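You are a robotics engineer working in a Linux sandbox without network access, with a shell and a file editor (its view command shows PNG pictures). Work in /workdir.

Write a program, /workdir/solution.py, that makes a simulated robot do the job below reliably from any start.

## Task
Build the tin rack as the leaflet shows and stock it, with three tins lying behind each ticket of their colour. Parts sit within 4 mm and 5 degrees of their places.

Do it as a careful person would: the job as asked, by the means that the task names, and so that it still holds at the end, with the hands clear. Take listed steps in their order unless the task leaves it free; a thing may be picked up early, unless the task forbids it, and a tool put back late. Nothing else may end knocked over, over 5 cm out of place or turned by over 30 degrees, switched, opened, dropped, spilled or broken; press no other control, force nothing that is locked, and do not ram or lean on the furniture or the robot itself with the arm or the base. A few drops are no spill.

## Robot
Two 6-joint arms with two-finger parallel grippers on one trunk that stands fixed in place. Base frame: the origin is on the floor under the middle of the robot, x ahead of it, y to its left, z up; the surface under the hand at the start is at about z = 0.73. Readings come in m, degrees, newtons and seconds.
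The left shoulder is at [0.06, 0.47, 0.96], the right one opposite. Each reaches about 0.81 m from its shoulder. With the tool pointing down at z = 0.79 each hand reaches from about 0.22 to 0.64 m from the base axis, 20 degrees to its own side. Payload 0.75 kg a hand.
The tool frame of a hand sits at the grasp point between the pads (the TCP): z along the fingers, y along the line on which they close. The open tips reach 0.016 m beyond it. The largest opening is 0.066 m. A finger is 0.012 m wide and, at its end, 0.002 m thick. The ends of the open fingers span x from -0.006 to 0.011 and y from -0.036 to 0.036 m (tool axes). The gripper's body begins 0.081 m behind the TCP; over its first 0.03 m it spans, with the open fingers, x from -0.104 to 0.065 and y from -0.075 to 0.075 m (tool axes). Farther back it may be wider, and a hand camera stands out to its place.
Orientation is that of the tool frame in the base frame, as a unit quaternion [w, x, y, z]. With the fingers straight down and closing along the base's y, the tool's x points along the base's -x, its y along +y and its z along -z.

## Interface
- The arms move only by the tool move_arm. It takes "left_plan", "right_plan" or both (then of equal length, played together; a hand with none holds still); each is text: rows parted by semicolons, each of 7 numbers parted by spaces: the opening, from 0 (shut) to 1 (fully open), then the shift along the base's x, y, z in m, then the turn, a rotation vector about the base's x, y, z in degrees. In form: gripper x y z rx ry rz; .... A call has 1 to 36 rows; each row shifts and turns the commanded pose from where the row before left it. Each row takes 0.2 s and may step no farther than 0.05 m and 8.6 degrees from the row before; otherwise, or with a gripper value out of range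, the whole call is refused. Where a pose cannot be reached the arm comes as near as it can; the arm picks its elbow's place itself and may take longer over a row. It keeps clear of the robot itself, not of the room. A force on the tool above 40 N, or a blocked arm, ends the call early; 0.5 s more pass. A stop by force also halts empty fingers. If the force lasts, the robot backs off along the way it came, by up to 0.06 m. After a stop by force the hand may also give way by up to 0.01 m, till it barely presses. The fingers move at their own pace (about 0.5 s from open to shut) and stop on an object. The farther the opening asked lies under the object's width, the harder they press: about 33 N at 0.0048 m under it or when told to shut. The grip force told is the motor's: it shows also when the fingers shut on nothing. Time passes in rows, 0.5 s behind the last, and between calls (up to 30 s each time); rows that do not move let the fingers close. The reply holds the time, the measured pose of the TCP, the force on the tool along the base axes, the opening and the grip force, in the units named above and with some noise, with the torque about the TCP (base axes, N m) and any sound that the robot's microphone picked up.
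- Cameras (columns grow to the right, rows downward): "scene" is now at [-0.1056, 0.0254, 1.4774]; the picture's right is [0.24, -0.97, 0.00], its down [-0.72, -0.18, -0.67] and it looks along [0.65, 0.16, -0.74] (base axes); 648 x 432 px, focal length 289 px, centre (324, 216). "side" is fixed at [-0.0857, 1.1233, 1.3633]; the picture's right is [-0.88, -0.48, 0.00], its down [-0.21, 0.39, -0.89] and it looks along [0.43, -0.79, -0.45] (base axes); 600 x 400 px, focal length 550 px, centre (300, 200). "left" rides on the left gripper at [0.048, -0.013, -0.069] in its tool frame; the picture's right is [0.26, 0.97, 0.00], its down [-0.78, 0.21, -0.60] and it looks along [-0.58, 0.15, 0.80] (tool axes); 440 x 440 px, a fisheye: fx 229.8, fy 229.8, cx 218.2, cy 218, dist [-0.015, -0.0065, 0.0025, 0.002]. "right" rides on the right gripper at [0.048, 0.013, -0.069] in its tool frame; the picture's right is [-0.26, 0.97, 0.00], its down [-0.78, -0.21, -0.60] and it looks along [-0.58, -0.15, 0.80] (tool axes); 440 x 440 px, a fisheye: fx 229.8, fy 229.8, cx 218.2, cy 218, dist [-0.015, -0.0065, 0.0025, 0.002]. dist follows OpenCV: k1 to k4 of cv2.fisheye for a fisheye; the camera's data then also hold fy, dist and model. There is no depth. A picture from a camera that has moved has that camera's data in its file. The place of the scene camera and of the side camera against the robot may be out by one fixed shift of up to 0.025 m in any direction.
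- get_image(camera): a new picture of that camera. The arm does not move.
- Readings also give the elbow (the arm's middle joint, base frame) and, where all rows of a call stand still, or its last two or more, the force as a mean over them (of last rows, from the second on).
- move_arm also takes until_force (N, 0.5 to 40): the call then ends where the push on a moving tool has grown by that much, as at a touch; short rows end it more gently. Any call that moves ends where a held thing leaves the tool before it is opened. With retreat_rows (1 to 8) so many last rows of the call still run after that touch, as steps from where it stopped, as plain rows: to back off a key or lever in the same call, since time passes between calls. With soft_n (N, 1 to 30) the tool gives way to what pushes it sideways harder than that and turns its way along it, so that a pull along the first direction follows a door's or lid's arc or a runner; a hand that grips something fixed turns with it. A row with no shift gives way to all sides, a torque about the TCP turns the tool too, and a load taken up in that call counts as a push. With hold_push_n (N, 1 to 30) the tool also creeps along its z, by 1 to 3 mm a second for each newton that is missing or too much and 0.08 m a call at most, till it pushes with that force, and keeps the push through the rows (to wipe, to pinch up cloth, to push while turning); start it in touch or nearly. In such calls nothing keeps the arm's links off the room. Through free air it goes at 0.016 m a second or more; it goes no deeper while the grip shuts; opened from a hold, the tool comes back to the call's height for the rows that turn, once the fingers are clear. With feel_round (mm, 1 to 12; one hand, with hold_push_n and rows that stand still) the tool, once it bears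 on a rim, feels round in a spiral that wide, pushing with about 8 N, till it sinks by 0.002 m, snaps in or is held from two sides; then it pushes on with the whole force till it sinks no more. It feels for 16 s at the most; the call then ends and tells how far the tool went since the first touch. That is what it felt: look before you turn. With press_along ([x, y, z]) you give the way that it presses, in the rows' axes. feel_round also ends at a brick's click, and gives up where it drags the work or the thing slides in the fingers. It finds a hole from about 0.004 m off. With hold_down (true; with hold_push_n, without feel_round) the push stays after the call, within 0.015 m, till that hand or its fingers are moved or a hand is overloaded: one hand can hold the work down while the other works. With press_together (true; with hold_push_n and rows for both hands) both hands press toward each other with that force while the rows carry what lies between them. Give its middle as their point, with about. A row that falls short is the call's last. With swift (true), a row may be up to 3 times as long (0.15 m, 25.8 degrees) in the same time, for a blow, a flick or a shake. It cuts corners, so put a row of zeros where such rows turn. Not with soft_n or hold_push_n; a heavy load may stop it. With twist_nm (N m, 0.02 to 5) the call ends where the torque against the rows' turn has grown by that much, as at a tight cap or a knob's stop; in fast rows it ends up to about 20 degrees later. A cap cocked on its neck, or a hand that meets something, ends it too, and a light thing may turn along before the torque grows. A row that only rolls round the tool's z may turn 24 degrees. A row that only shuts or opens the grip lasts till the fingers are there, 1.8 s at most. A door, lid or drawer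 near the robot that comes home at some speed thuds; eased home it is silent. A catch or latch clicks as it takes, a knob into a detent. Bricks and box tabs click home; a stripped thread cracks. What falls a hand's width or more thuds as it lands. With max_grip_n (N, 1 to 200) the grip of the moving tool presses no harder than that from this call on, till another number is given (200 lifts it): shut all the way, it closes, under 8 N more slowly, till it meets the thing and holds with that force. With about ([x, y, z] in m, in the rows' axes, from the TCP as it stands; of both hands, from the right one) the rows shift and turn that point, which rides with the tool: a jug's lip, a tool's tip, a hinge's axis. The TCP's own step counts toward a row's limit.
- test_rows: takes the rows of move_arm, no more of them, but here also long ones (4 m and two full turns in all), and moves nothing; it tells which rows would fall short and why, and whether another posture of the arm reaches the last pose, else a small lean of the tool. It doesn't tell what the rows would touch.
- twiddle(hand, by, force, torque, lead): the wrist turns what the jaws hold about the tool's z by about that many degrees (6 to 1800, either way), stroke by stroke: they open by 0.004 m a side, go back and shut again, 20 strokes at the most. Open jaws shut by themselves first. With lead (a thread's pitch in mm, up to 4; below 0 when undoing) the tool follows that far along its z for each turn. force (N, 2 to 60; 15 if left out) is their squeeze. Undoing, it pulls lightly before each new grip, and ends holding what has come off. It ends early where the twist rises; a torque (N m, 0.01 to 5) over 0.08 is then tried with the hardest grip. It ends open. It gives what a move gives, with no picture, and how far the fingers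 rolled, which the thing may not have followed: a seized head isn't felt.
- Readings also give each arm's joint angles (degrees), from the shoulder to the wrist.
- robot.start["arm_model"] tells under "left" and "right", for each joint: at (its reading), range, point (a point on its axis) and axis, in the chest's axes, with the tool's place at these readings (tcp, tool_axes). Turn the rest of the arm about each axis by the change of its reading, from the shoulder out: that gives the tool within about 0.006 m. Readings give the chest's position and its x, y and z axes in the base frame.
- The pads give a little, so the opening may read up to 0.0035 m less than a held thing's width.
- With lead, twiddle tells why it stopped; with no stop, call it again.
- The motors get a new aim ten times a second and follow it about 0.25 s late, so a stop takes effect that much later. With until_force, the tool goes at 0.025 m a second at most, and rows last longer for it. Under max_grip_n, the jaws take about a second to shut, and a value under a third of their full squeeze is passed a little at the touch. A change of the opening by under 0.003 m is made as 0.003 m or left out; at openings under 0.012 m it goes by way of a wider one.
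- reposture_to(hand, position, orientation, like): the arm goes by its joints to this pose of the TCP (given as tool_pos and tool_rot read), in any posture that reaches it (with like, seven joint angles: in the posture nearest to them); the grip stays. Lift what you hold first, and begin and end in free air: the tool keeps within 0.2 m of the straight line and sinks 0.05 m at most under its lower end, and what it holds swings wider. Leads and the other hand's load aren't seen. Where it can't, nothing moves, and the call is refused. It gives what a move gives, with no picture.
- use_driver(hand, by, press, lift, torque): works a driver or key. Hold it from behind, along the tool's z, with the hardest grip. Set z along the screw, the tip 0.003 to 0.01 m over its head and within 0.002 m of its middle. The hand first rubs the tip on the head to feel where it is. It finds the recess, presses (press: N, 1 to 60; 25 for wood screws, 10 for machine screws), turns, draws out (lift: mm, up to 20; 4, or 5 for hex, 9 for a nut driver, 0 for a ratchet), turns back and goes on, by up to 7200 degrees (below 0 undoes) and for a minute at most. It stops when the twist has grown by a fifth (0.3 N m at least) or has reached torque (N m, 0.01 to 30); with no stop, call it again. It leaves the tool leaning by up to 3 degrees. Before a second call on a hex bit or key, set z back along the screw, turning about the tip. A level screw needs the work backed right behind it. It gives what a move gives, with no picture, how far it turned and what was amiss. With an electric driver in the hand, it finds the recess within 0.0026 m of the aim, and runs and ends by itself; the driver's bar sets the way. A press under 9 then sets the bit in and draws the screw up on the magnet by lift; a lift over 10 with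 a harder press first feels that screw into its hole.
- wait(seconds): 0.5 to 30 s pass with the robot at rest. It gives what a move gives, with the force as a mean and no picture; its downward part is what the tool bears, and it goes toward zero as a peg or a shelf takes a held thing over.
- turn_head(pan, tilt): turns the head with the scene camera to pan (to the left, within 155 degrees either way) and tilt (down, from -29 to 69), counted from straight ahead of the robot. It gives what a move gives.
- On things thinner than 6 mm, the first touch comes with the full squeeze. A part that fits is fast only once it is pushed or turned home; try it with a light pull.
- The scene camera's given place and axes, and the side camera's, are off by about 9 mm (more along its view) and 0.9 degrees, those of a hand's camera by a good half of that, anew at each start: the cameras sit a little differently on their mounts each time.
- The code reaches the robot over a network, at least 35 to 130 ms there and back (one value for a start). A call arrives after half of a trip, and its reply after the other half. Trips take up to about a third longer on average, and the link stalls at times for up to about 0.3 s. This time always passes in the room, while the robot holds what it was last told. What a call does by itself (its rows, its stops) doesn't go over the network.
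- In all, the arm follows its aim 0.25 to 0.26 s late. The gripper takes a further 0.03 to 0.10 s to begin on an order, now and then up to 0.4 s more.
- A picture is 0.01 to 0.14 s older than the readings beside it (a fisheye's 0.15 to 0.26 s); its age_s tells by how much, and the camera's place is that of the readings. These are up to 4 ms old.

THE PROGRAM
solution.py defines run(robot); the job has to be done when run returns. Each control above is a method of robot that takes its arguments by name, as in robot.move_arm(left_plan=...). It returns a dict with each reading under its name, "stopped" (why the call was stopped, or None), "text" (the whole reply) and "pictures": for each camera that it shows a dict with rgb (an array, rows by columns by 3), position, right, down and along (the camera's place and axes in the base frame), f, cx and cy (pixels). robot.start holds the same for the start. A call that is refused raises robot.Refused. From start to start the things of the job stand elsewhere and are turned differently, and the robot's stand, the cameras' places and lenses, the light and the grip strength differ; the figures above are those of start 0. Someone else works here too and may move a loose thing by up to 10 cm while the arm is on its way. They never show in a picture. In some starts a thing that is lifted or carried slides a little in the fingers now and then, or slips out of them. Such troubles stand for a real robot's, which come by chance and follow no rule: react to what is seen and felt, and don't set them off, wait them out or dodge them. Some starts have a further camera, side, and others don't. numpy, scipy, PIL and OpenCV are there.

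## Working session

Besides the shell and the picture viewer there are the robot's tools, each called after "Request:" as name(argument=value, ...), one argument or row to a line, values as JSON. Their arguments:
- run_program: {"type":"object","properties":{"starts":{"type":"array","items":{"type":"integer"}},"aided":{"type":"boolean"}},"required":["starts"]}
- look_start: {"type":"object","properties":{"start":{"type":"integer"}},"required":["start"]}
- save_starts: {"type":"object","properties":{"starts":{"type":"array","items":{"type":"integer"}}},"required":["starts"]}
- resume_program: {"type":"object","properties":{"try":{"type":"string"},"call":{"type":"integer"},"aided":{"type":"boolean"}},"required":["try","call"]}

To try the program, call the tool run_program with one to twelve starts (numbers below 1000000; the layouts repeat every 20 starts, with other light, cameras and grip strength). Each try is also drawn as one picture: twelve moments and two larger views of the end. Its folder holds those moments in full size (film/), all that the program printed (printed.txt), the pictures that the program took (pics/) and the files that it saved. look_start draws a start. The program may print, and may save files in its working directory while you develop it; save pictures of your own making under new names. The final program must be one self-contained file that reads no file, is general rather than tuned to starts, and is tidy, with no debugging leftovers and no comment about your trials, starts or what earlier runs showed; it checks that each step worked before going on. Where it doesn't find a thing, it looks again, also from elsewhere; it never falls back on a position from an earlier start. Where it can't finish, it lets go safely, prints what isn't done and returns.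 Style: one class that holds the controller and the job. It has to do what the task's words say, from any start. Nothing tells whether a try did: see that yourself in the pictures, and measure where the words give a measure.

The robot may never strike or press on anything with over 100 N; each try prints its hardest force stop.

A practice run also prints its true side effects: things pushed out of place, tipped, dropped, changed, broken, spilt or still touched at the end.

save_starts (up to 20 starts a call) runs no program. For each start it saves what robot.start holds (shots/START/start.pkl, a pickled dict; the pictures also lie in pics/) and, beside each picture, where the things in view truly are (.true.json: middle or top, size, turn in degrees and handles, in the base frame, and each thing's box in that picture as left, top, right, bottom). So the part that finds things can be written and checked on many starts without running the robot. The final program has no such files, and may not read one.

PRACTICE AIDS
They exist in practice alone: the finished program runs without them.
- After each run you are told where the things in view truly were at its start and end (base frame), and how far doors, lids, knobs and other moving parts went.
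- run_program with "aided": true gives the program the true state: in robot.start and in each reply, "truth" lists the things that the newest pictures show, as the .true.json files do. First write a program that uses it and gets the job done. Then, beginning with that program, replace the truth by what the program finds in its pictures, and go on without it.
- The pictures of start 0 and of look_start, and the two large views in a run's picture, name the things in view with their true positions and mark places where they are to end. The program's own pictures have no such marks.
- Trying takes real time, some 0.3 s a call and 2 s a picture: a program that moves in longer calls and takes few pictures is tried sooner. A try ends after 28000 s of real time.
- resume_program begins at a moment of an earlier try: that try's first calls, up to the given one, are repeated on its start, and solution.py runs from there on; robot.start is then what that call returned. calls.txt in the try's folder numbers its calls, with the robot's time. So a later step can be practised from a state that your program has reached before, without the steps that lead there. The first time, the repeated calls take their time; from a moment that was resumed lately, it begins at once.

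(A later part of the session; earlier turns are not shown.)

```bash
cd /workdir && cat src/30_vision.py src/40_estimate.py
```

```text
# ---------------------------------------------------------------- pictures

DIRECTIONS = 12
TABLE_WOOD = np.array([160.0, 123, 76])


def make_view(picture, camera):
    image = cv2.GaussianBlur(picture["rgb"].astype(np.float32), (0, 0), 0.6)
    centre, dist = np.array([picture["cx"], picture["cy"]]), picture.get("dist")
    rows, columns = np.mgrid[:image.shape[0], :image.shape[1]]
    usable = np.zeros(image.shape[:2], bool)
    usable[4:-4, 4:-4] = True
    if dist is not None:
        usable &= np.hypot(columns - centre[0], rows - centre[1]) < picture["f"]
    return SimpleNamespace(camera=camera, image=image, usable=usable, focal=picture["f"],
                           centre=centre, dist=dist, maps={})


def camera_pose(picture):
    T = shift(*picture["position"])
    T[:3, :3] = Rotation.from_matrix(np.c_[picture["right"], picture["down"], picture["along"]]).as_matrix()
    return T


def project(view, points):
    """The pixels of points in the camera's frame."""
    if view.dist is None:
        return points[..., :2] / np.maximum(points[..., 2:], 1e-3) * view.focal + view.centre
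    radius = np.hypot(points[..., 0], points[..., 1]) + 1e-12
    angle = np.arctan2(radius, points[..., 2])
    scale = view.focal * angle * np.polyval([*view.dist[::-1], 1], angle ** 2) / radius
    return points[..., :2] * scale[..., None] + view.centre


def pixel_index(view, pixels):
    height, width = view.usable.shape
    index = np.rint(pixels).astype(int)
    return np.clip(index[..., 1], 0, height - 1), np.clip(index[..., 0], 0, width - 1)


def hidden(eye, points, planes, growth):
    """Which points lie behind one of the convex solids, each grown by its amount."""
    if not len(points):
        return np.zeros(0, bool)
    at_eye = planes[..., :3] @ eye + planes[..., 3] - growth[:, None]
    at_point = (points @ planes[..., :3].reshape(-1, 3).T).reshape(len(points), *at_eye.shape)
    at_point += planes[..., 3] - growth[:, None]
    i, j = np.nonzero(~((at_point > 0) & (at_eye > 0)).any(2))
    a, b = at_eye[j], at_point[i, j]
    crossing = a / np.where(a == b, 1e-12, a - b)
    through = np.where(a > 0, crossing, 0).max(1) < np.where(b > 0, crossing, 1).min(1)
    return np.bincount(i[through], minlength=len(points)) > 0


def edge_samples(view, shape, T, step):
    """Points along the edges that would show of a shape at pose T in the camera's frame."""
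    E = shape.edges
    a, middle, b = (project(view, apply(T, E[:, :3] + s * (E[:, 3:6] - E[:, :3]))) for s in (0, 0.5, 1))
    length = np.linalg.norm(a - middle, axis=1) + np.linalg.norm(b - middle, axis=1)
    count = np.minimum(length / step + np.arange(len(E)) * 0.618 % 1, 200 / step).astype(int)
    which = np.repeat(np.arange(len(E)), count)
    share = (np.arange(len(which)) - np.repeat(np.cumsum(count) - count, count) + 1) / (count[which] + 1)
    E = E[which]
    along = E[:, 3:6] - E[:, :3]
    points = E[:, :3] + along * share[:, None]
    pixels = project(view, apply(T, points))
    tangent = unit(project(view, apply(T, points + 0.01 * along)) - pixels)
    normals = np.c_[-tangent[:, 1], tangent[:, 0]]
    w1, w2 = (np.sum((project(view, apply(T, points + E[:, k:k + 3])) - pixels) * normals, 1) for k in (6, 9))
    keep = np.where(w1 * w2 > 0, np.maximum(abs(w1), abs(w2)) > 1.5,
                    (np.minimum(abs(w1), abs(w2)) > 2.2) & (E[:, 13] == 0))
    keep &= view.usable[pixel_index(view, pixels)]
    return points[keep], normals[keep], (-E[:, 12] * np.sign(w1))[keep], E[keep, 14].astype(int)


def find_edges(view, pixels, normals, polarity, reach, spread):
    """How far along its normal each sample's edge lies in the picture, and how clear it is."""
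    offsets = np.arange(-reach - 1, reach + 1.01, 0.5)
    tangents = np.c_[normals[:, 1], -normals[:, 0]]
    strips = []
    for side in (-1.3, 0, 1.3):
        grid = ((pixels + side * tangents)[:, None] + normals[:, None] * offsets[:, None]).astype(np.float32)
        strips.append(cv2.remap(view.image, grid[..., 0], grid[..., 1], cv2.INTER_CUBIC,
                                borderMode=cv2.BORDER_REPLICATE))
    profile = sum(strips) / 3
    level = profile.mean((1, 2))[:, None] + 30
    slope = profile[:, 2:] - profile[:, :-2]
    size = np.linalg.norm(slope, axis=2) / level
    sideways = np.linalg.norm(strips[2] - strips[0], axis=2)[:, 1:-1] / 2.6 / level
    allowed = (slope.sum(2) * polarity[:, None] >= 0) & (sideways < 0.45 * size) & (size > 0.03)
    inner = size[:, 1:-1]
    peak = (inner >= size[:, :-2]) & (inner > size[:, 2:]) & allowed[:, 1:-1]
    clear = peak * inner / (inner + 0.08)
    best = (clear * np.exp(-0.5 * (offsets[2:-2] / spread) ** 2)).argmax(1)
    rows = np.arange(len(best))
    before, top, after = (size[rows, best + k] for k in range(3))
    fraction = np.clip(0.5 * (before - after) / np.minimum(before - 2 * top + after, -1e-9), -0.5, 0.5)
    return offsets[best + 2] + 0.5 * fraction, clear[rows, best]


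def edge_maps(view, blur):
    """For each direction, how near an edge of that direction is to each pixel."""
    if not view.maps:
        light = np.log(cv2.GaussianBlur(view.image, (0, 0), 0.7) + 25)
        gx, gy = (cv2.Sobel(light, cv2.CV_32F, *order, scale=1 / 8) for order in ((1, 0), (0, 1)))
        xx, yy, xy = (gx * gx).sum(2), (gy * gy).sum(2), (gx * gy).sum(2)
        strength = (xx + yy) / (xx + yy + 0.05 ** 2) * view.usable
        doubled = np.arctan2(2 * xy, xx - yy)
        view.maps[0] = [(strength * np.exp(4 * (np.cos(doubled - 2 * np.pi * k / DIRECTIONS) - 1))).astype(np.float32)
                        for k in range(DIRECTIONS)]
    if blur not in view.maps:
        kernel = np.ones((2 * int(0.7 * blur) + 1,) * 2, np.uint8)
        soft = [cv2.GaussianBlur(cv2.dilate(m, kernel), (0, 0), 0.6 * blur) for m in view.maps[0]]
        view.maps[blur] = np.array(soft)
    return view.maps[blur]


def direction_index(normals):
    return np.rint(np.arctan2(normals[:, 1], normals[:, 0]) / np.pi * DIRECTIONS).astype(int) % DIRECTIONS


def overall(matches):
    """The count of edge points and the share of them that matched, over several things."""
    counts, shares = np.array(list(matches.values())).T
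    return counts.sum(), counts @ shares / max(counts.sum(), 1)


def filling(view, likeness, pixels):
    """How far the inside of an outline, given by its pixels, has the wanted colour."""
    inside = pixels + 0.35 * (pixels.mean(-2, keepdims=True) - pixels)
    return np.minimum(likeness[pixel_index(view, inside)].mean(-1) + 0.15, 1)


def colour_maps(image, wood):
    """How well each pixel fits each colour, given the colour of the table's wood."""
    balanced = image * (np.array([0.70, 0.54, 0.33]) / wood) ** 0.6 / np.max(wood) ** 0.4 * 0.87
    hue, saturation, value = cv2.split(cv2.cvtColor(balanced.astype(np.float32), cv2.COLOR_RGB2HSV))

    def tinted(middle, width):
        away = (hue - middle + 180) % 360 - 180
        return np.exp(-(away / width) ** 4) * np.clip(4 * saturation - 0.6, 0, 1) * np.clip(12 * value - 0.8, 0, 1)

    maps = {"red": tinted(358, 17), "green": tinted(105, 38), "teal": tinted(172, 22), "blue": tinted(222, 26)}
    light = np.clip((value - 0.48) / 0.14, 0, 1)
    maps["brown"] = tinted(22, 14) * (1 - light * np.clip((hue - 25) / 6, 0, 1))
    maps["wood"] = tinted(37, 16) * light * (1 - maps["brown"])
    maps["white"] = np.clip((0.36 - saturation) / 0.15, 0, 1) * light
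    maps["label"] = np.maximum.reduce([maps[colour] for colour in LANES])
    return maps


# ---------------------------------------------------------------- collisions

NEAR = 0.03


def solids(things):
    """The convex solids of (name, shape, pose) triples, with their bounding boxes."""
    middles = np.vstack([apply(T, shape.bounds.mean(1)) for _, shape, T in things])
    halves = np.vstack([np.ptp(shape.bounds, axis=1) / 2 @ abs(T[:3, :3]).T for _, shape, T in things])
    return SimpleNamespace(
        planes=np.vstack([shape.planes @ inv(T) for _, shape, T in things]),
        names=np.array([name for name, shape, _ in things for _ in shape.planes]),
        low=middles - halves - NEAR, high=middles + halves + NEAR)


def skin(things):
    return np.vstack([apply(T, shape.skin) for _, shape, T in things])


def clearance(points, obstacles):
    """The least distance from each cloud of points to the solids, up to NEAR; below zero inside them."""
    flat = points.reshape(-1, 3)
    x, y, z = np.ascontiguousarray(flat.T)
    gaps = np.full(len(flat), NEAR)
    near = ((obstacles.low < (x.max(), y.max(), z.max())) & (obstacles.high > (x.min(), y.min(), z.min()))).all(1)
    for planes, low, high in zip(obstacles.planes[near], obstacles.low[near], obstacles.high[near]):
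        i = np.flatnonzero((z < high[2]) & (x > low[0]) & (x < high[0]) & (y > low[1]) & (y < high[1]))
        gaps[i] = np.minimum(gaps[i], (planes[:, :3] @ flat[i].T + planes[:, 3:]).max(0))
    return gaps.reshape(points.shape[:-1]).min(-1)


# ---------------------------------------------------------------- grasps

def make_grasps(shape):
    """The ways to hold a part: tool poses in its frame, their costs, and which two fit on it together."""
    poses, costs = [], []
    for x, z, cost in shape.pads:
        lever = x - shape.middle[0] / MM
        for yaw, pitch in ((yaw, pitch) for yaw in (0, 180) for pitch in shape.pitches):
            poses.append(hand_pose((x * MM, 0, z * MM), yaw, pitch) @ shift(*-PAD))
            costs.append(cost + (lever * shape.weight / 90) ** 2 + (lever / 110) ** 2 + 0.4 * (pitch / 60) ** 2)
    body = skin([("", PALM, np.eye(4)), ("", LENS, shift(*LENS_PLACE))])
    free = clearance(apply(np.array(poses), body), solids([("", shape, np.eye(4))])) > 8 * MM
    poses, costs = np.array(poses)[free], np.array(costs)[free]
    balls = np.array([(x, side * (y + shape.width / 2 * (z > -60)), z, r)
                      for x, y, z, r in HAND_BALLS for side in (-1, 1)]) * MM
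    first, second = (apply(T @ poses, balls[:, :3]).reshape(-1, 3) for T in (np.eye(4), shape.turnover))
    reach = np.tile(balls[:, 3], len(poses)) + 2 * MM
    apart = [(cdist(centres, second) > balls[:, 3:] + reach).reshape(len(balls), len(poses), -1).all((0, 2))
             for centres in first.reshape(len(poses), -1, 3)]
    return SimpleNamespace(poses=poses, costs=costs, apart=np.array(apart))


def rolled(grasps, angle):
    """The grasps with the hand leant sideways about the pads, by degrees."""
    pads = shift(*np.moveaxis(apply(grasps, PAD[None])[..., 0, :], -1, 0))
    return pads @ turn(0, np.asarray(angle) * DEG) @ inv(pads) @ grasps


def raised(T, height):
    return shift(z=height) @ T


def approach(tool):
    """Where the hand waits before it takes hold, and where it goes after letting go."""
    return raised(tool, 0.03) @ shift(z=-0.025)


# ---------------------------------------------------------------- the controller and the job

def spread(shifts, turns):
    """Six standard deviations, from mm and degrees."""
    return np.r_[np.broadcast_to(shifts, 3) * MM, np.broadcast_to(turns, 3) * DEG]


ARM_ERROR = np.array([1.0, 1.5, 1.5, 2.2, 2.2, 2.5]) * DEG
ARM_DRIFT = spread(0.9, 0.25)
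SLIDE = spread((1.5, 0, 1.5), (0, 1.5, 0))
WOBBLE = spread(0.1, 0.15)
NUDGE = spread((1.5, 1.5, 0), (0, 0, 0.5))
GOOD_MATCH = 0.35
HANDOVER = 1.2
BACK_OFF = 0.05
RELEASE = 9
PUSH = 7 * MM
EASY_REACH = 0.515


def seats(kind):
    """The places of a kind of part on the base, from left to right."""
    floor = BASE_TOP - POCKET_DEPTH
    return {"ramp": [at(0, y, floor) for y in LANES.values()],
            "divider": [at(0, y, BASE_TOP) for y in SLOTS],
            "header": [at(99.1, 0, BASE_TOP + 50.2, -90)],
            "ticket": [at(-101.5, y, floor + 58 - TICKET_DEPTH, -90) for y in LANES.values()]}[kind]


def tin_seat(colour, row):
    x = -95.5 + TIN_RADIUS * (1 + 1.968 * row)
    return at(x, LANES[colour], BASE_TOP - POCKET_DEPTH + ramp_top(x) + 1.016 * TIN_RADIUS, -90)


class RackBuilder:
    """Keeps one Kalman filter over the arms' errors and all things' poses, and does the job by it."""

    def __init__(self, robot):
        self.robot = robot
        self.reply = robot.start
        self.random = np.random.default_rng(0)
        self.covariance = np.zeros((0, 0))
        self.frames, self.arms, self.things = {}, {}, {}
        self.seated, self.views = {}, {}
        self.grasps = {kind: make_grasps(shape) for kind, shape in SHAPES.items() if hasattr(shape, "pads")}
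        self.head = camera_pose(robot.start["pictures"]["scene"])
        self.add_frame("scene camera", "head", np.eye(4), spread(14, 0.7))
        for hand in HANDS:
            self.add_arm(hand)

    # ------------------------------------------------------------ the estimate

    def add_states(self, deviations):
        size = len(self.covariance)
        self.covariance = np.pad(self.covariance, (0, 6))
        self.covariance[size:, size:] = np.diag(deviations ** 2)
        return slice(size, size + 6)

    def add_frame(self, name, parent, local, deviations):
        self.frames[name] = SimpleNamespace(parent=parent, local=local, index=self.add_states(deviations))

    def add_thing(self, name, kind, parent, local, deviations):
        self.add_frame(name, parent, local, deviations)
        self.things[name] = SimpleNamespace(kind=kind, shape=SHAPES[kind], votes=dict.fromkeys(LANES, 0.0),
                                            origin=self.pose(name), doubtful=False, misses=0, searches=0)

    def add_arm(self, hand):
        start = self.robot.start
        model = start["arm_model"][hand]
        shoulder = np.array(model["point"][1]) + start["chest position"]
        angles = inverse(shoulder, self.read_pose(hand))[0]
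        signs = np.sign(np.sum(jacobian(shoulder, angles)[3:].T * np.array(model["axis"])[REAL_JOINTS], 1))
        mount = inv(self.read_pose(hand)) @ camera_pose(start["pictures"][hand])
        self.arms[hand] = SimpleNamespace(
            shoulder=shoulder, signs=signs, mount=mount, angles=angles, aim=self.read_pose(hand),
            lag=LAG.copy(), lag_doubt=np.tile(np.diag(LAG_DOUBT ** 2), (6, 1, 1)),
            error=np.zeros(6), index=self.add_states(ARM_ERROR), opening=FULL_GAP, gap=FULL_GAP, held=None)
        self.add_frame(hand, hand + " arm", np.eye(4), ARM_DRIFT)
        self.add_frame(hand + " camera", hand, mount, spread(3.5, 0.35))

    def pose(self, name):
        if name is None:
            return np.eye(4)
        if name == "head":
            return self.head
        if name.endswith(" arm"):
            hand = name.split()[0]
            return forward(self.arms[hand].shoulder, self.joints(hand))
        return self.pose(self.frames[name].parent) @ self.frames[name].local

    def joints(self, hand):
        return self.arms[hand].angles + self.arms[hand].error

    def sensitivity(self, name):
        """How a frame moves, about the base's origin, with each state of the filter."""
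        if name in self.frames:
            J = self.sensitivity(self.frames[name].parent)
            J[:, self.frames[name].index] = adjoint(self.pose(name))
            return J
        J = np.zeros((6, len(self.covariance)))
        if name and name.endswith(" arm"):
            hand = name.split()[0]
            arm = self.arms[hand]
            J[:, arm.index] = adjoint(shift(*self.pose(name)[:3, 3])) @ jacobian(arm.shoulder, self.joints(hand))
        return J

    def uncertainty(self, name, against):
        """The standard deviations of one frame against another, in its own axes."""
        J = adjoint(inv(self.pose(name))) @ (self.sensitivity(name) - self.sensitivity(against))
        return np.sqrt(np.diag(J @ self.covariance @ J.T))

    def remember(self):
        return ({name: frame.local for name, frame in self.frames.items()},
                {hand: arm.error for hand, arm in self.arms.items()})

    def correct(self, memory, change):
        """Sets the estimate to a remembered one, changed by a vector of the filter's states."""
        steps = change.reshape(-1, 6)
        moves = shift(*steps[:, :3].T)
        moves[:, :3, :3] = Rotation.from_rotvec(steps[:, 3:]).as_matrix()
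        for name, frame in self.frames.items():
            frame.local = memory[0][name] @ moves[frame.index.start // 6]
        for hand, arm in self.arms.items():
            arm.error = memory[1][hand] + change[arm.index]

    def snapshot(self):
        return self.remember(), self.covariance.copy()

    def go_back(self, snapshot):
        self.correct(snapshot[0], np.zeros(len(self.covariance)))
        self.covariance = snapshot[1].copy()

    def loosen(self, name, deviations, pivot=np.eye(4)):
        """Admits that a frame may have shifted along, and turned about, the axes of a pivot on it."""
        A, index = adjoint(pivot), self.frames[name].index
        self.covariance[index, index] += A @ np.diag(deviations ** 2) @ A.T

    def fade(self, name, share):
        index = self.frames[name].index
        self.covariance[index] *= share
        self.covariance[:, index] *= share

    def hang(self, name, parent, symmetry=np.eye(4)):
        """Makes a thing ride on another frame from now on, where it is and as surely as it is known."""
        frame, T, F = self.frames[name], self.pose(name) @ symmetry, np.eye(len(self.covariance))
        F[frame.index] = adjoint(inv(T)) @ (self.sensitivity(name) - self.sensitivity(parent))
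        self.covariance = F @ self.covariance @ F.T
        frame.parent, frame.local = parent, inv(self.pose(parent)) @ T

    def assume(self, name, local, deviations, axes=range(6), pivot=np.eye(4)):
        """Puts a thing at a pose on its parent along some of a pivot's six axes, whatever was known of them."""
        frame, chosen = self.frames[name], np.isin(range(6), axes)
        step = to_step(inv(local @ pivot) @ frame.local @ pivot)
        frame.local = local @ pivot @ to_pose(step * ~chosen) @ inv(pivot)
        F = np.eye(len(self.covariance))
        F[frame.index, frame.index] = adjoint(pivot) @ np.diag(~chosen) @ adjoint(inv(pivot))
        self.covariance = F @ self.covariance @ F.T
        self.loosen(name, deviations * chosen, pivot)

    def read_pose(self, hand):
        T = shift(*self.reply[hand + "_tool_pos"])
        T[:3, :3] = Rotation.from_quat(np.roll(self.reply[hand + "_tool_rot"], -1)).as_matrix()
        return T

    def read_angles(self, hand):
        """The coarse joint readings, sharpened by the reading of the tool's pose."""
        arm, precision = self.arms[hand], spread(0.1, 0.07)
        angles = np.array(self.reply[hand + "_joint angles"])[REAL_JOINTS] * DEG * arm.signs
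        J = jacobian(arm.shoulder, angles) / precision[:, None]
        miss = difference(forward(arm.shoulder, angles), self.read_pose(hand)) / precision
        return angles + np.linalg.solve(J.T @ J + np.eye(6) / (0.05 * DEG) ** 2, J.T @ miss)

    def take_reply(self, reply):
        """Reads the arms; what is known of a hand's own drift fades as it moves."""
        self.reply = reply
        for hand, arm in self.arms.items():
            before, arm.angles = arm.angles, self.read_angles(hand)
            arm.gap = reply[hand + "_finger_gap"]
            way = np.linalg.norm(arm.angles - before)
            if way > 0.3 * DEG:
                share = 0.97 * np.exp(-way / (90 * DEG))
                self.frames[hand].local = to_pose(share * to_step(self.frames[hand].local))
                self.fade(hand, share)
                self.loosen(hand, ARM_DRIFT * np.sqrt(1 - share ** 2))

    def hand_pieces(self, hand, tool, gap):
        """The two fingers, the palm and the lens of a hand, as (name, shape, pose)."""
        lens = shift(*self.arms[hand].mount[:3, 3])
        pieces = [("finger", FINGERS[side], tool @ shift(y=side * gap / 2)) for side in (-1, 1)]
        return pieces + [("palm", PALM, tool), (hand + " lens", LENS, tool @ lens)]

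    def arm_pieces(self, hand, joints=None, gap=None):
        arm = self.arms[hand]
        frames = links(arm.shoulder, self.joints(hand) if joints is None else joints)
        tool = frames[5] @ self.frames[hand].local
        return self.hand_pieces(hand, tool, arm.gap if gap is None else gap) + [
            ("arm", FOREARM_LINK, frames[2]), ("arm", UPPER_LINK, frames[1])]

    def thing_pieces(self, without=()):
        return [(name, thing.shape, self.pose(name)) for name, thing in self.things.items() if name not in without]

    def family(self, name):
        """A thing and all that is known to stand on it."""
        return [name] + [other for other, thing in self.things.items()
                         if self.frames[other].parent == name and not thing.doubtful]

    def middle(self, name):
        return apply(self.pose(name), self.things[name].shape.middle)

    def holder(self, name):
        return next((hand for hand, arm in self.arms.items() if arm.held == name), None)

    def pads_on(self, hand, name):
        """The frame between a hand's pads, in a thing's frame."""
        return inv(self.pose(name)) @ self.pose(hand) @ shift(*PAD)

    def colour(self, name):
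        votes = self.things[name].votes
        return max(votes, key=votes.get)
```

```bash
cd /workdir && cat src/50_look.py src/65_find.py
```

```text
    # ------------------------------------------------------------ looking

    def take_picture(self, camera):
        picture = self.robot.get_image(camera=camera)["pictures"][camera]
        if camera == "scene":
            self.head = camera_pose(picture)
        return make_view(picture, camera + " camera")

    def screens(self, camera):
        """All that can hide something from a camera."""
        own_lens = camera.replace("camera", "lens")
        pieces = self.thing_pieces() + self.arm_pieces("left") + self.arm_pieces("right")
        screens = solids([piece for piece in pieces if piece[0] != own_lens])
        robot = 8 * MM if camera == "scene camera" else 1.5 * MM
        growth = {"finger": robot, "base": -0.4 * MM, "leaflet": 5 * MM}
        screens.growth = np.array([growth.get(name, 0.6 * MM if name in self.things else 3 * robot)
                                   for name in screens.names])
        return screens

    def in_sight(self, eye, name, points, screens):
        """Which points of a thing, given in the base frame, nothing hides from the eye."""
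        if not len(points):
            return np.zeros(0, bool)
        low, high = np.minimum(points.min(0), eye), np.maximum(points.max(0), eye)
        near = ((screens.low + NEAR / 2 < high) & (screens.high - NEAR / 2 > low)).all(1) | (screens.names == name)
        growth = np.where(screens.names == name, -0.4 * MM, screens.growth)
        return ~hidden(eye, points, screens.planes[near], growth[near])

    def sample(self, view, names, step):
        """The things' visible edge points, and how their pixels move with the filter's states."""
        camera, screens = self.pose(view.camera), self.screens(view.camera)
        to_camera, camera_moves = inv(camera), self.sensitivity(view.camera)
        rows = []
        for number, name in enumerate(names):
            T = self.pose(name)
            points, normals, polarity, groups = edge_samples(view, self.things[name].shape, to_camera @ T, step)
            keep = self.in_sight(camera[:3, 3], name, apply(T, points), screens)
            points = apply(T, points[keep])
            local = apply(to_camera, points)
            pixels = project(view, local)
            slope = np.stack([(project(view, local + 1e-5 * axis) - pixels) / 1e-5 for axis in camera[:3, :3]], -1)
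            motion = np.concatenate([slope, np.cross(points[:, None], slope)], -1)
            rows.append((pixels, normals[keep], polarity[keep], groups[keep] + 1000 * number,
                         np.linalg.norm(local, axis=1), motion @ (self.sensitivity(name) - camera_moves)))
        fields = ("pixels", "normals", "polarity", "groups", "distance", "motion")
        return SimpleNamespace(**{field: np.concatenate(column) for field, column in zip(fields, zip(*rows))})

    def fit_roughly(self, view, names, memory):
        """Searches the likely changes of the estimate for the one that lays most edges on the picture's."""
        change = np.zeros(len(self.covariance))
        found = self.sample(view, names, 9)
        if len(found.pixels) < 6:
            return change
        values, vectors = np.linalg.eigh(self.covariance)
        root = vectors * np.sqrt(np.maximum(values, 0))
        moves = (found.motion @ root).reshape(-1, len(change)) / np.sqrt(len(found.pixels))
        power, modes = np.linalg.eigh(moves.T @ moves)
        blur = min(np.sqrt(power.sum()) / 2.2, 9)
        if blur < 0.6:
            return change
        count = min(10, np.sum(power > 0.1))
        basis, best, scatter = root @ modes[:, -count:], np.zeros(count), np.eye(count) * 1.2
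        for level in [b for b in (8, 5, 3, 2) if b < 1.3 * blur] + [1.2]:
            pick = self.random.permutation(len(found.pixels))[:300]
            maps, directions = edge_maps(view, level), direction_index(found.normals[pick])
            slope, origin = (found.motion[pick] @ basis).reshape(-1, count), best
            for _ in range(3 if level == 1.2 else 2):
                tries = best + self.random.standard_normal((1200, count)) @ scatter.T
                pixels = found.pixels[pick] + ((tries - origin) @ slope.T).reshape(len(tries), -1, 2)
                scores = maps[(directions, *pixel_index(view, pixels))].mean(1) - 0.004 * (tries ** 2).sum(1)
                elite = tries[np.argsort(-scores)[:40]]
                best = elite.mean(0)
                scatter = np.linalg.cholesky(1.5 * np.atleast_2d(np.cov(elite.T)) + 1e-3 * np.eye(count))
            change = basis @ best
            self.correct(memory, change)
            if level > 2:
                found = self.sample(view, names, 9)
                if len(found.pixels) < 6:
                    break
        return change

    def fit_finely(self, view, names, memory, change):
        """An iterated Kalman update by the edges found near the expected ones."""
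        size = len(change)
        for reaches in (((4, 1.8), (3, 1.3)), ((2, 1.0), (2, 0.8), (2, 0.8))):
            found, origin = self.sample(view, names, 5), change
            if not len(found.pixels):
                return change, self.covariance, {name: (0, 0.0) for name in names}
            slope = np.einsum("ni,nij->nj", found.normals, found.motion)
            groups, member = np.unique(found.groups, return_inverse=True)
            members = np.equal.outer(np.arange(len(groups)), member).astype(float)
            shared = members @ (0.25 ** 2 + (0.3 * MM * view.focal / found.distance) ** 2) / members.sum(1)
            for reach, width in reaches:
                pixels = found.pixels + found.motion @ (change - origin)
                offsets, clear = find_edges(view, pixels, found.normals, found.polarity, reach, width)
                weights = 3 * clear / (1 + (offsets / (0.7 * width)) ** 2) ** 2
                rows = np.c_[slope, offsets + slope @ change]
                sums = members @ (rows * weights[:, None])
                normal = (rows.T * weights) @ rows - (sums.T / (members @ weights + 1 / shared)) @ sums
                covariance = np.linalg.solve(np.eye(size) + self.covariance @ normal[:-1, :-1], self.covariance)
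                change = covariance @ normal[:-1, -1]
            self.correct(memory, change)
        hits, owner = (clear > 0) & (abs(offsets) < 0.9), found.groups // 1000
        matches = {name: (int(np.sum(owner == k)), hits[owner == k].sum() / max(np.sum(owner == k), 1))
                   for k, name in enumerate(names)}
        return change, (covariance + covariance.T) / 2, matches

    def fit(self, view, names):
        """Corrects the estimate by those things that match the picture; tells each one's match."""
        memory = self.remember()
        change = self.fit_roughly(view, names, memory)
        change, covariance, matches = self.fit_finely(view, names, memory, change)
        good = [name for name in names if matches[name][0] >= 6 and matches[name][1] >= GOOD_MATCH]
        if good and any(matches[name][0] >= 12 for name in names if name not in good):
            change, covariance, _ = self.fit_finely(view, good, memory, change)
        if sum(matches[name][0] for name in good) >= 12:
            self.covariance = covariance
        else:
            self.correct(memory, 0 * change)
        return matches

    def fit_widely(self, view, name, names, plain):
        """Fits things; if less than the plain share matches, tries whether the one that bears them has shifted."""
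        hand, before = self.holder(name), self.snapshot()
        leeway = (SLIDE, self.pads_on(hand, name)) if hand else (NUDGE, np.eye(4))
        best, kept = self.fit(view, names), self.snapshot()
        for scale in (3, 8, 8):
            count, share = overall(best)
            if count < 12 or share >= plain:
                break
            self.go_back(before)
            self.loosen(name, scale * leeway[0], leeway[1])
            matches = self.fit(view, names)
            new_count, new_share = overall(matches)
            if new_share >= max(0.5, share + 0.15) and new_count * new_share >= count * share + 5:
                best, kept = matches, self.snapshot()
        self.go_back(kept)
        return best

    def read_colours(self, view, name):
        """The share of a tin's or ticket's visible label that has each colour."""
        camera = self.pose(view.camera)
        points = apply(self.pose(name), self.things[name].shape.spots)
        index = pixel_index(view, project(view, apply(inv(camera), points)))
        keep = view.usable[index] & self.in_sight(camera[:3, 3], name, points, self.screens(view.camera))
        if keep.sum() < 3:
            return dict.fromkeys(LANES, 0.0)
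        maps = colour_maps(view.image[index][None, keep], TABLE_WOOD)
        return {colour: float(maps[colour].mean()) for colour in LANES}

    def look(self, camera, *single):
        """Takes a picture and corrects the estimate by it; the named things are fitted one by one."""
        view = self.views[camera] = self.take_picture(camera)
        self.study(view, single)
        return view

    def study(self, view, single=()):
        """Fits the base and each tray with what stands on it, the plainest to see first; notes what is amiss."""
        to_camera = inv(self.pose(view.camera))
        families, sizes = {}, {}
        for name, thing in self.things.items():
            root, T = self.frames[name].parent or name, to_camera @ self.pose(name)
            if name in (*single, "leaflet") or root in HANDS or thing.doubtful or self.things[root].doubtful:
                continue
            if view.dist is None or np.linalg.norm(T[:3, 3]) < 0.48:
                size = len(edge_samples(view, thing.shape, T, 9)[0])
                if size:
                    families.setdefault(root, []).append(name)
                    sizes[root] = sizes.get(root, 0) + size * (3 if name == "base" else 1)
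        view.matches = {}
        for root in sorted(families, key=sizes.get, reverse=True):
            matches = self.fit_widely(view, root, families[root], 0.45)
            view.matches.update(matches)
            self.note_misses(root, matches)
        for name in single:
            view.matches.update(self.fit_widely(view, name, [name], 0.75))
        for name, (count, share) in view.matches.items():
            thing = self.things[name]
            if thing.kind in ("tin", "ticket") and count >= 6 and share >= GOOD_MATCH:
                for colour, amount in self.read_colours(view, name).items():
                    thing.votes[colour] += amount

    def note_misses(self, root, matches):
        """Doubts a whole family, or one of its loose members, that fails to show in two pictures running."""
        loose = {name: match for name, match in matches.items() if name not in (root, *self.seated)}
        total, share = overall(matches)
        for name, (count, share) in {**(loose if share > GOOD_MATCH else {}), root: (total / 3, share)}.items():
            thing = self.things[name]
            if count >= 25:
                thing.misses = thing.misses + 1 if share < 0.25 else 0
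                thing.doubtful = thing.misses >= 2

    def search_table(self, view, members, xs, ys, yaws):
        """The place on the table where a group of (shape, pose) shows its colours best, and how well."""
        camera = self.pose(view.camera)
        ground = np.array(cuboid(np.linspace(0.3, 0.7, 20), np.linspace(-0.4, 0.4, 30), [TABLE]))
        red, green, blue = view.image[pixel_index(view, project(view, apply(inv(camera), ground)))].T
        wooden = (red > 1.05 * green) & (green > 1.1 * blue) & (green > 0.68 * red)
        if wooden.sum() < 30:
            return None, 0.0
        maps = colour_maps(view.image, np.median(np.c_[red, green, blue][wooden], 0))
        screens = solids([("", shape, T) for shape, T in members])
        eye = camera[:3, 3] - (np.mean(xs), np.mean(ys), TABLE)
        patches = {}
        for shape, T in members:
            points = apply(T, shape.spots)
            covered = hidden(eye, points, screens.planes, np.full(len(screens.planes), -0.4 * MM))
            for point, colour in zip(points[~covered], np.array(shape.colours)[~covered]):
                patches.setdefault((id(shape), colour), []).append(point)
        places = np.array(cuboid(xs, ys, [TABLE]))
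        best = (None, 0.0)
        for yaw in yaws:
            scores = []
            for (_, colour), points in patches.items():
                turned = apply(turn(2, yaw * DEG), points[::len(points) // 48 + 1])
                index = pixel_index(view, project(view, apply(inv(camera), places[:, None] + turned)))
                scores.append((maps[colour] * view.usable)[index].mean(1) + 0.1)
            scores = np.exp(np.average(np.log(scores), 0, [min(len(p), 48) for p in patches.values()])) - 0.1
            if scores.max() > best[1]:
                best = (shift(*places[scores.argmax()]) @ turn(2, yaw * DEG), scores.max())
        return best

    def find_on_table(self, view, name):
        """Searches the table for the base, a tray with what it holds, or the leaflet behind the base."""
        members = [(SHAPES[name], np.eye(4))] + [(SHAPES[kind], T) for kind, T in KIT.get(name, ())]
        xs = np.arange(0.33, 0.72, 0.015)
        if name == "leaflet":
            xs = self.pose("base")[0, 3] + np.arange(0.13, 0.4, 0.015)
        close = np.arange(-0.018, 0.019, 0.004)
        best = (None, 0.0)
        for ys in np.split(np.arange(-40, 40) * 0.015, 4):
            T, score = self.search_table(view, members, xs, ys, range(-24, 25, 8))
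            if score > 0.2:
                yaws = np.arctan2(T[1, 0], T[0, 0]) / DEG + np.arange(-8, 9, 2)
                best = max(best, self.search_table(view, members, T[0, 3] + close, T[1, 3] + close, yaws),
                           key=lambda found: found[1])
        return best

    def tie_to_scene_camera(self, name):
        """Gives a thing found in the scene picture that camera's error, along its line of sight."""
        T, eye = self.pose(name), self.pose("scene camera")[:3, 3]
        ray = T[:3, 3] - eye
        onto_table = np.eye(3) - np.outer(ray / ray[2], (0, 0, 1))
        moves = (adjoint(shift(*-T[:3, 3])) @ self.sensitivity("scene camera"))[:3]
        F, start = np.eye(len(self.covariance)), self.frames[name].index.start
        F[start:start + 3] += T[:3, :3].T @ onto_table @ moves
        self.covariance = F @ self.covariance @ F.T

    def find_kit(self):
        """Finds the base, the trays and the leaflet with the scene camera, turning the head if need be."""
        for head in (None, (0, 50), (20, 45), (-20, 45)):
            if head:
                self.take_reply(self.robot.turn_head(pan=head[0], tilt=head[1]))
            view = self.take_picture("scene")
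            for name in ("base", *KIT, "leaflet"):
                if name in self.things or (name != "base" and "base" not in self.things):
                    continue
                T, score = self.find_on_table(view, name)
                if score > 0.4:
                    self.add_thing(name, name, None, T, spread((5, 5, 0.2), (0.03, 0.03, 1.5)))
                    self.tie_to_scene_camera(name)
                    for kind, local in KIT.get(name, ()):
                        self.add_thing(f"{kind} {len(self.things)}", kind, name, local,
                                       spread((1.0, 0.6, 0.3), (0.3, 0.2, 0.5)))
            if all(name in self.things for name in ("base", *KIT, "leaflet")):
                self.study(view)
                return
        if not all(name in self.things for name in ("base", *KIT)):
            raise RuntimeError("the base or a tray is not to be seen")

    # ------------------------------------------------------------ finding a thing again

    def unexplained(self, view, name):
        """The picture's edge maps without the edges of the other things and of the arms."""
        to_camera, known = inv(self.pose(view.camera)), np.zeros(view.usable.shape, np.uint8)
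        others = [other for other in self.things if other not in self.family(name) and not self.things[other].doubtful]
        known[pixel_index(view, self.sample(view, others, 1.5).pixels)] = 1
        for piece in self.arm_pieces("left") + self.arm_pieces("right"):
            points = apply(to_camera, skin([piece]))
            points = points[unit(points)[:, 2] > 0.2]
            if len(points) > 2 and piece[0] != view.camera.replace("camera", "lens"):
                cv2.fillConvexPoly(known, cv2.convexHull(project(view, points).astype(np.int32)), 1)
        free = cv2.dilate(known, np.ones((5, 5), np.uint8)) == 0
        return edge_maps(SimpleNamespace(image=view.image, usable=view.usable & free, maps={}), 3)

    def likeness(self, view, name):
        """How well each pixel has a part's colour; lettering on labels is closed over."""
        maps, kind = colour_maps(view.image, TABLE_WOOD), self.things[name].kind
        if kind in ("tin", "ticket"):
            return cv2.morphologyEx(maps[self.colour(name)], cv2.MORPH_CLOSE, np.ones((5, 5), np.uint8))
        return 1 - np.maximum(maps["teal"], maps["label"]) * hasattr(SHAPES[kind], "pads")

    def resting_places(self, name, around):
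        """The poses in which a thing may lie near a point, tile by tile, each with the shifts that cover its tile."""
        shape, ground = self.things[name].shape, solids(self.thing_pieces(self.family(name)))
        steps, levels = np.arange(-48, 49, 6) * MM, np.arange(1, 100, 2) * MM
        for x, y in product((-0.1, 0, 0.1), repeat=2):
            places = np.array(cuboid(around[0] + x + steps, around[1] + y + steps, [TABLE]))
            inside = clearance(places[:, None, None] + np.outer(levels, (0, 0, 1))[:, None], ground) < 0
            places[:, 2] += (inside * levels).max(1)
            centre = np.median(places, 0)
            for rest, yaw in product(shape.rests, shape.yaws):
                yield shift(*centre) @ turn(2, yaw * DEG) @ rest, places - centre

    def sightings(self, view, name, places):
        """Those of the places at which a thing would best account for the picture's unexplained edges."""
        maps, to_camera = self.unexplained(view, name), inv(self.pose(view.camera))
        members = [("", self.things[part].shape, inv(self.pose(name)) @ self.pose(part)) for part in self.family(name)]
        body, likeness, found, best = solids(members).planes, self.likeness(view, name), [], []
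        for T, shifts in places:
            samples = [edge_samples(view, shape, to_camera @ T @ local, 8) for _, shape, local in members]
            points = np.vstack([apply(member[2], edges[0]) for member, edges in zip(members, samples)])
            shown = ~hidden(inv(to_camera @ T)[:3, 3], points, body, np.full(len(body), -0.4 * MM))
            if shown.sum() >= 8:
                directions = direction_index(np.vstack([edges[1] for edges in samples])[shown])
                pixels = project(view, apply(to_camera, apply(T, points[shown]) + shifts[:, None]))
                scores = (maps[(directions, *pixel_index(view, pixels))] - 0.2).sum(1) / np.sqrt(shown.sum())
                scores *= filling(view, likeness, pixels)
                found.append((scores.max(), shift(*shifts[scores.argmax()]) @ T))
        for _, T in sorted(found, key=lambda sighting: -sighting[0]):
            if len(best) < 16 and all(np.linalg.norm(difference(T, other) / spread(12, 12)) > 1 for other in best):
                best.append(T)
        return best

    def evidence(self, view, name):
        """Fits a thing with all that stands on it; tells by how many edge points that beats a chance match."""
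        count, share = overall(self.fit(view, self.family(name)))
        pixels = self.sample(view, [name], 5).pixels
        return count * (share * filling(view, self.likeness(view, name), pixels) - 0.55) if len(pixels) else 0.0

    def best_fit(self, view, name, poses):
        """The evidence for the best fit that starts from one of the poses, and the estimate after it."""
        before, shape, fits = self.snapshot(), self.things[name].shape, []
        leeway = spread(4, (8, 4, 4)) if hasattr(shape, "pads") else spread((5, 5, 0.2), (0.03, 0.03, 2))
        for T in poses:
            self.assume(name, inv(self.pose(self.frames[name].parent)) @ T, leeway, pivot=shift(*shape.middle))
            fits.append((self.evidence(view, name), self.snapshot()))
            self.go_back(before)
        return max(fits, key=lambda fit: fit[0])

    def look_down_at(self, point, turn_by, elevation):
        """A picture of a point on the table by the nearest free hand that gets there, or None."""
        free = [hand for hand in HANDS if not self.arms[hand].held]
        for hand in sorted(free, key=lambda hand: abs(self.arms[hand].shoulder[1] - point[1])):
            way = point - self.arms[hand].shoulder
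            azimuth = np.arctan2(way[1], way[0]) / DEG + turn_by
            wishes = [(azimuth + swing, elevation + tilt, distance, 12) for tilt in (0, -12, 12, -25)
                      for distance in (0.26, 0.31, 0.22) for swing in (0, -20, 20)]
            if OTHER[hand] in free and np.linalg.norm((self.pose(OTHER[hand])[:3, 3] - point)[:2]) < 0.25:
                self.park(OTHER[hand])
            if self.visit(hand, point, wishes):
                return self.look(hand)
        return None

    def find_again(self, name, *guesses):
        """Searches from where a thing was outwards, until two views agree on its pose; tells whether they did."""
        thing, guesses = self.things[name], [self.pose(name), *guesses]
        thing.searches += 1
        places = [apply(T, thing.shape.middle) * (1, 1, 0) + (0, 0, TABLE + 0.02) for T in guesses]
        grid = np.array(cuboid((0.36, 0.58), np.arange(-0.55, 0.56, 0.22), [TABLE + 0.02]))
        for around in places + sorted(grid, key=lambda point: np.linalg.norm(point - places[0])):
            sighted = False
            for turn_by, elevation in ((0, 65), (55, 50), (-55, 50), (0, 40), (25, 75)):
                view = self.look_down_at(around, turn_by, elevation)
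                if view is None:
                    continue
                poses = guesses + self.sightings(view, name, self.resting_places(name, around))
                best, estimate = self.best_fit(view, name, poses)
                if sighted and self.evidence(view, name) > max(0.75 * best, 2):
                    thing.doubtful, thing.misses = False, 0
                    return True
                if best < 2 and (sighted or turn_by):
                    break
                if best >= 2:
                    self.go_back(estimate)
                    sighted, around = True, self.middle(name)
        return False
```

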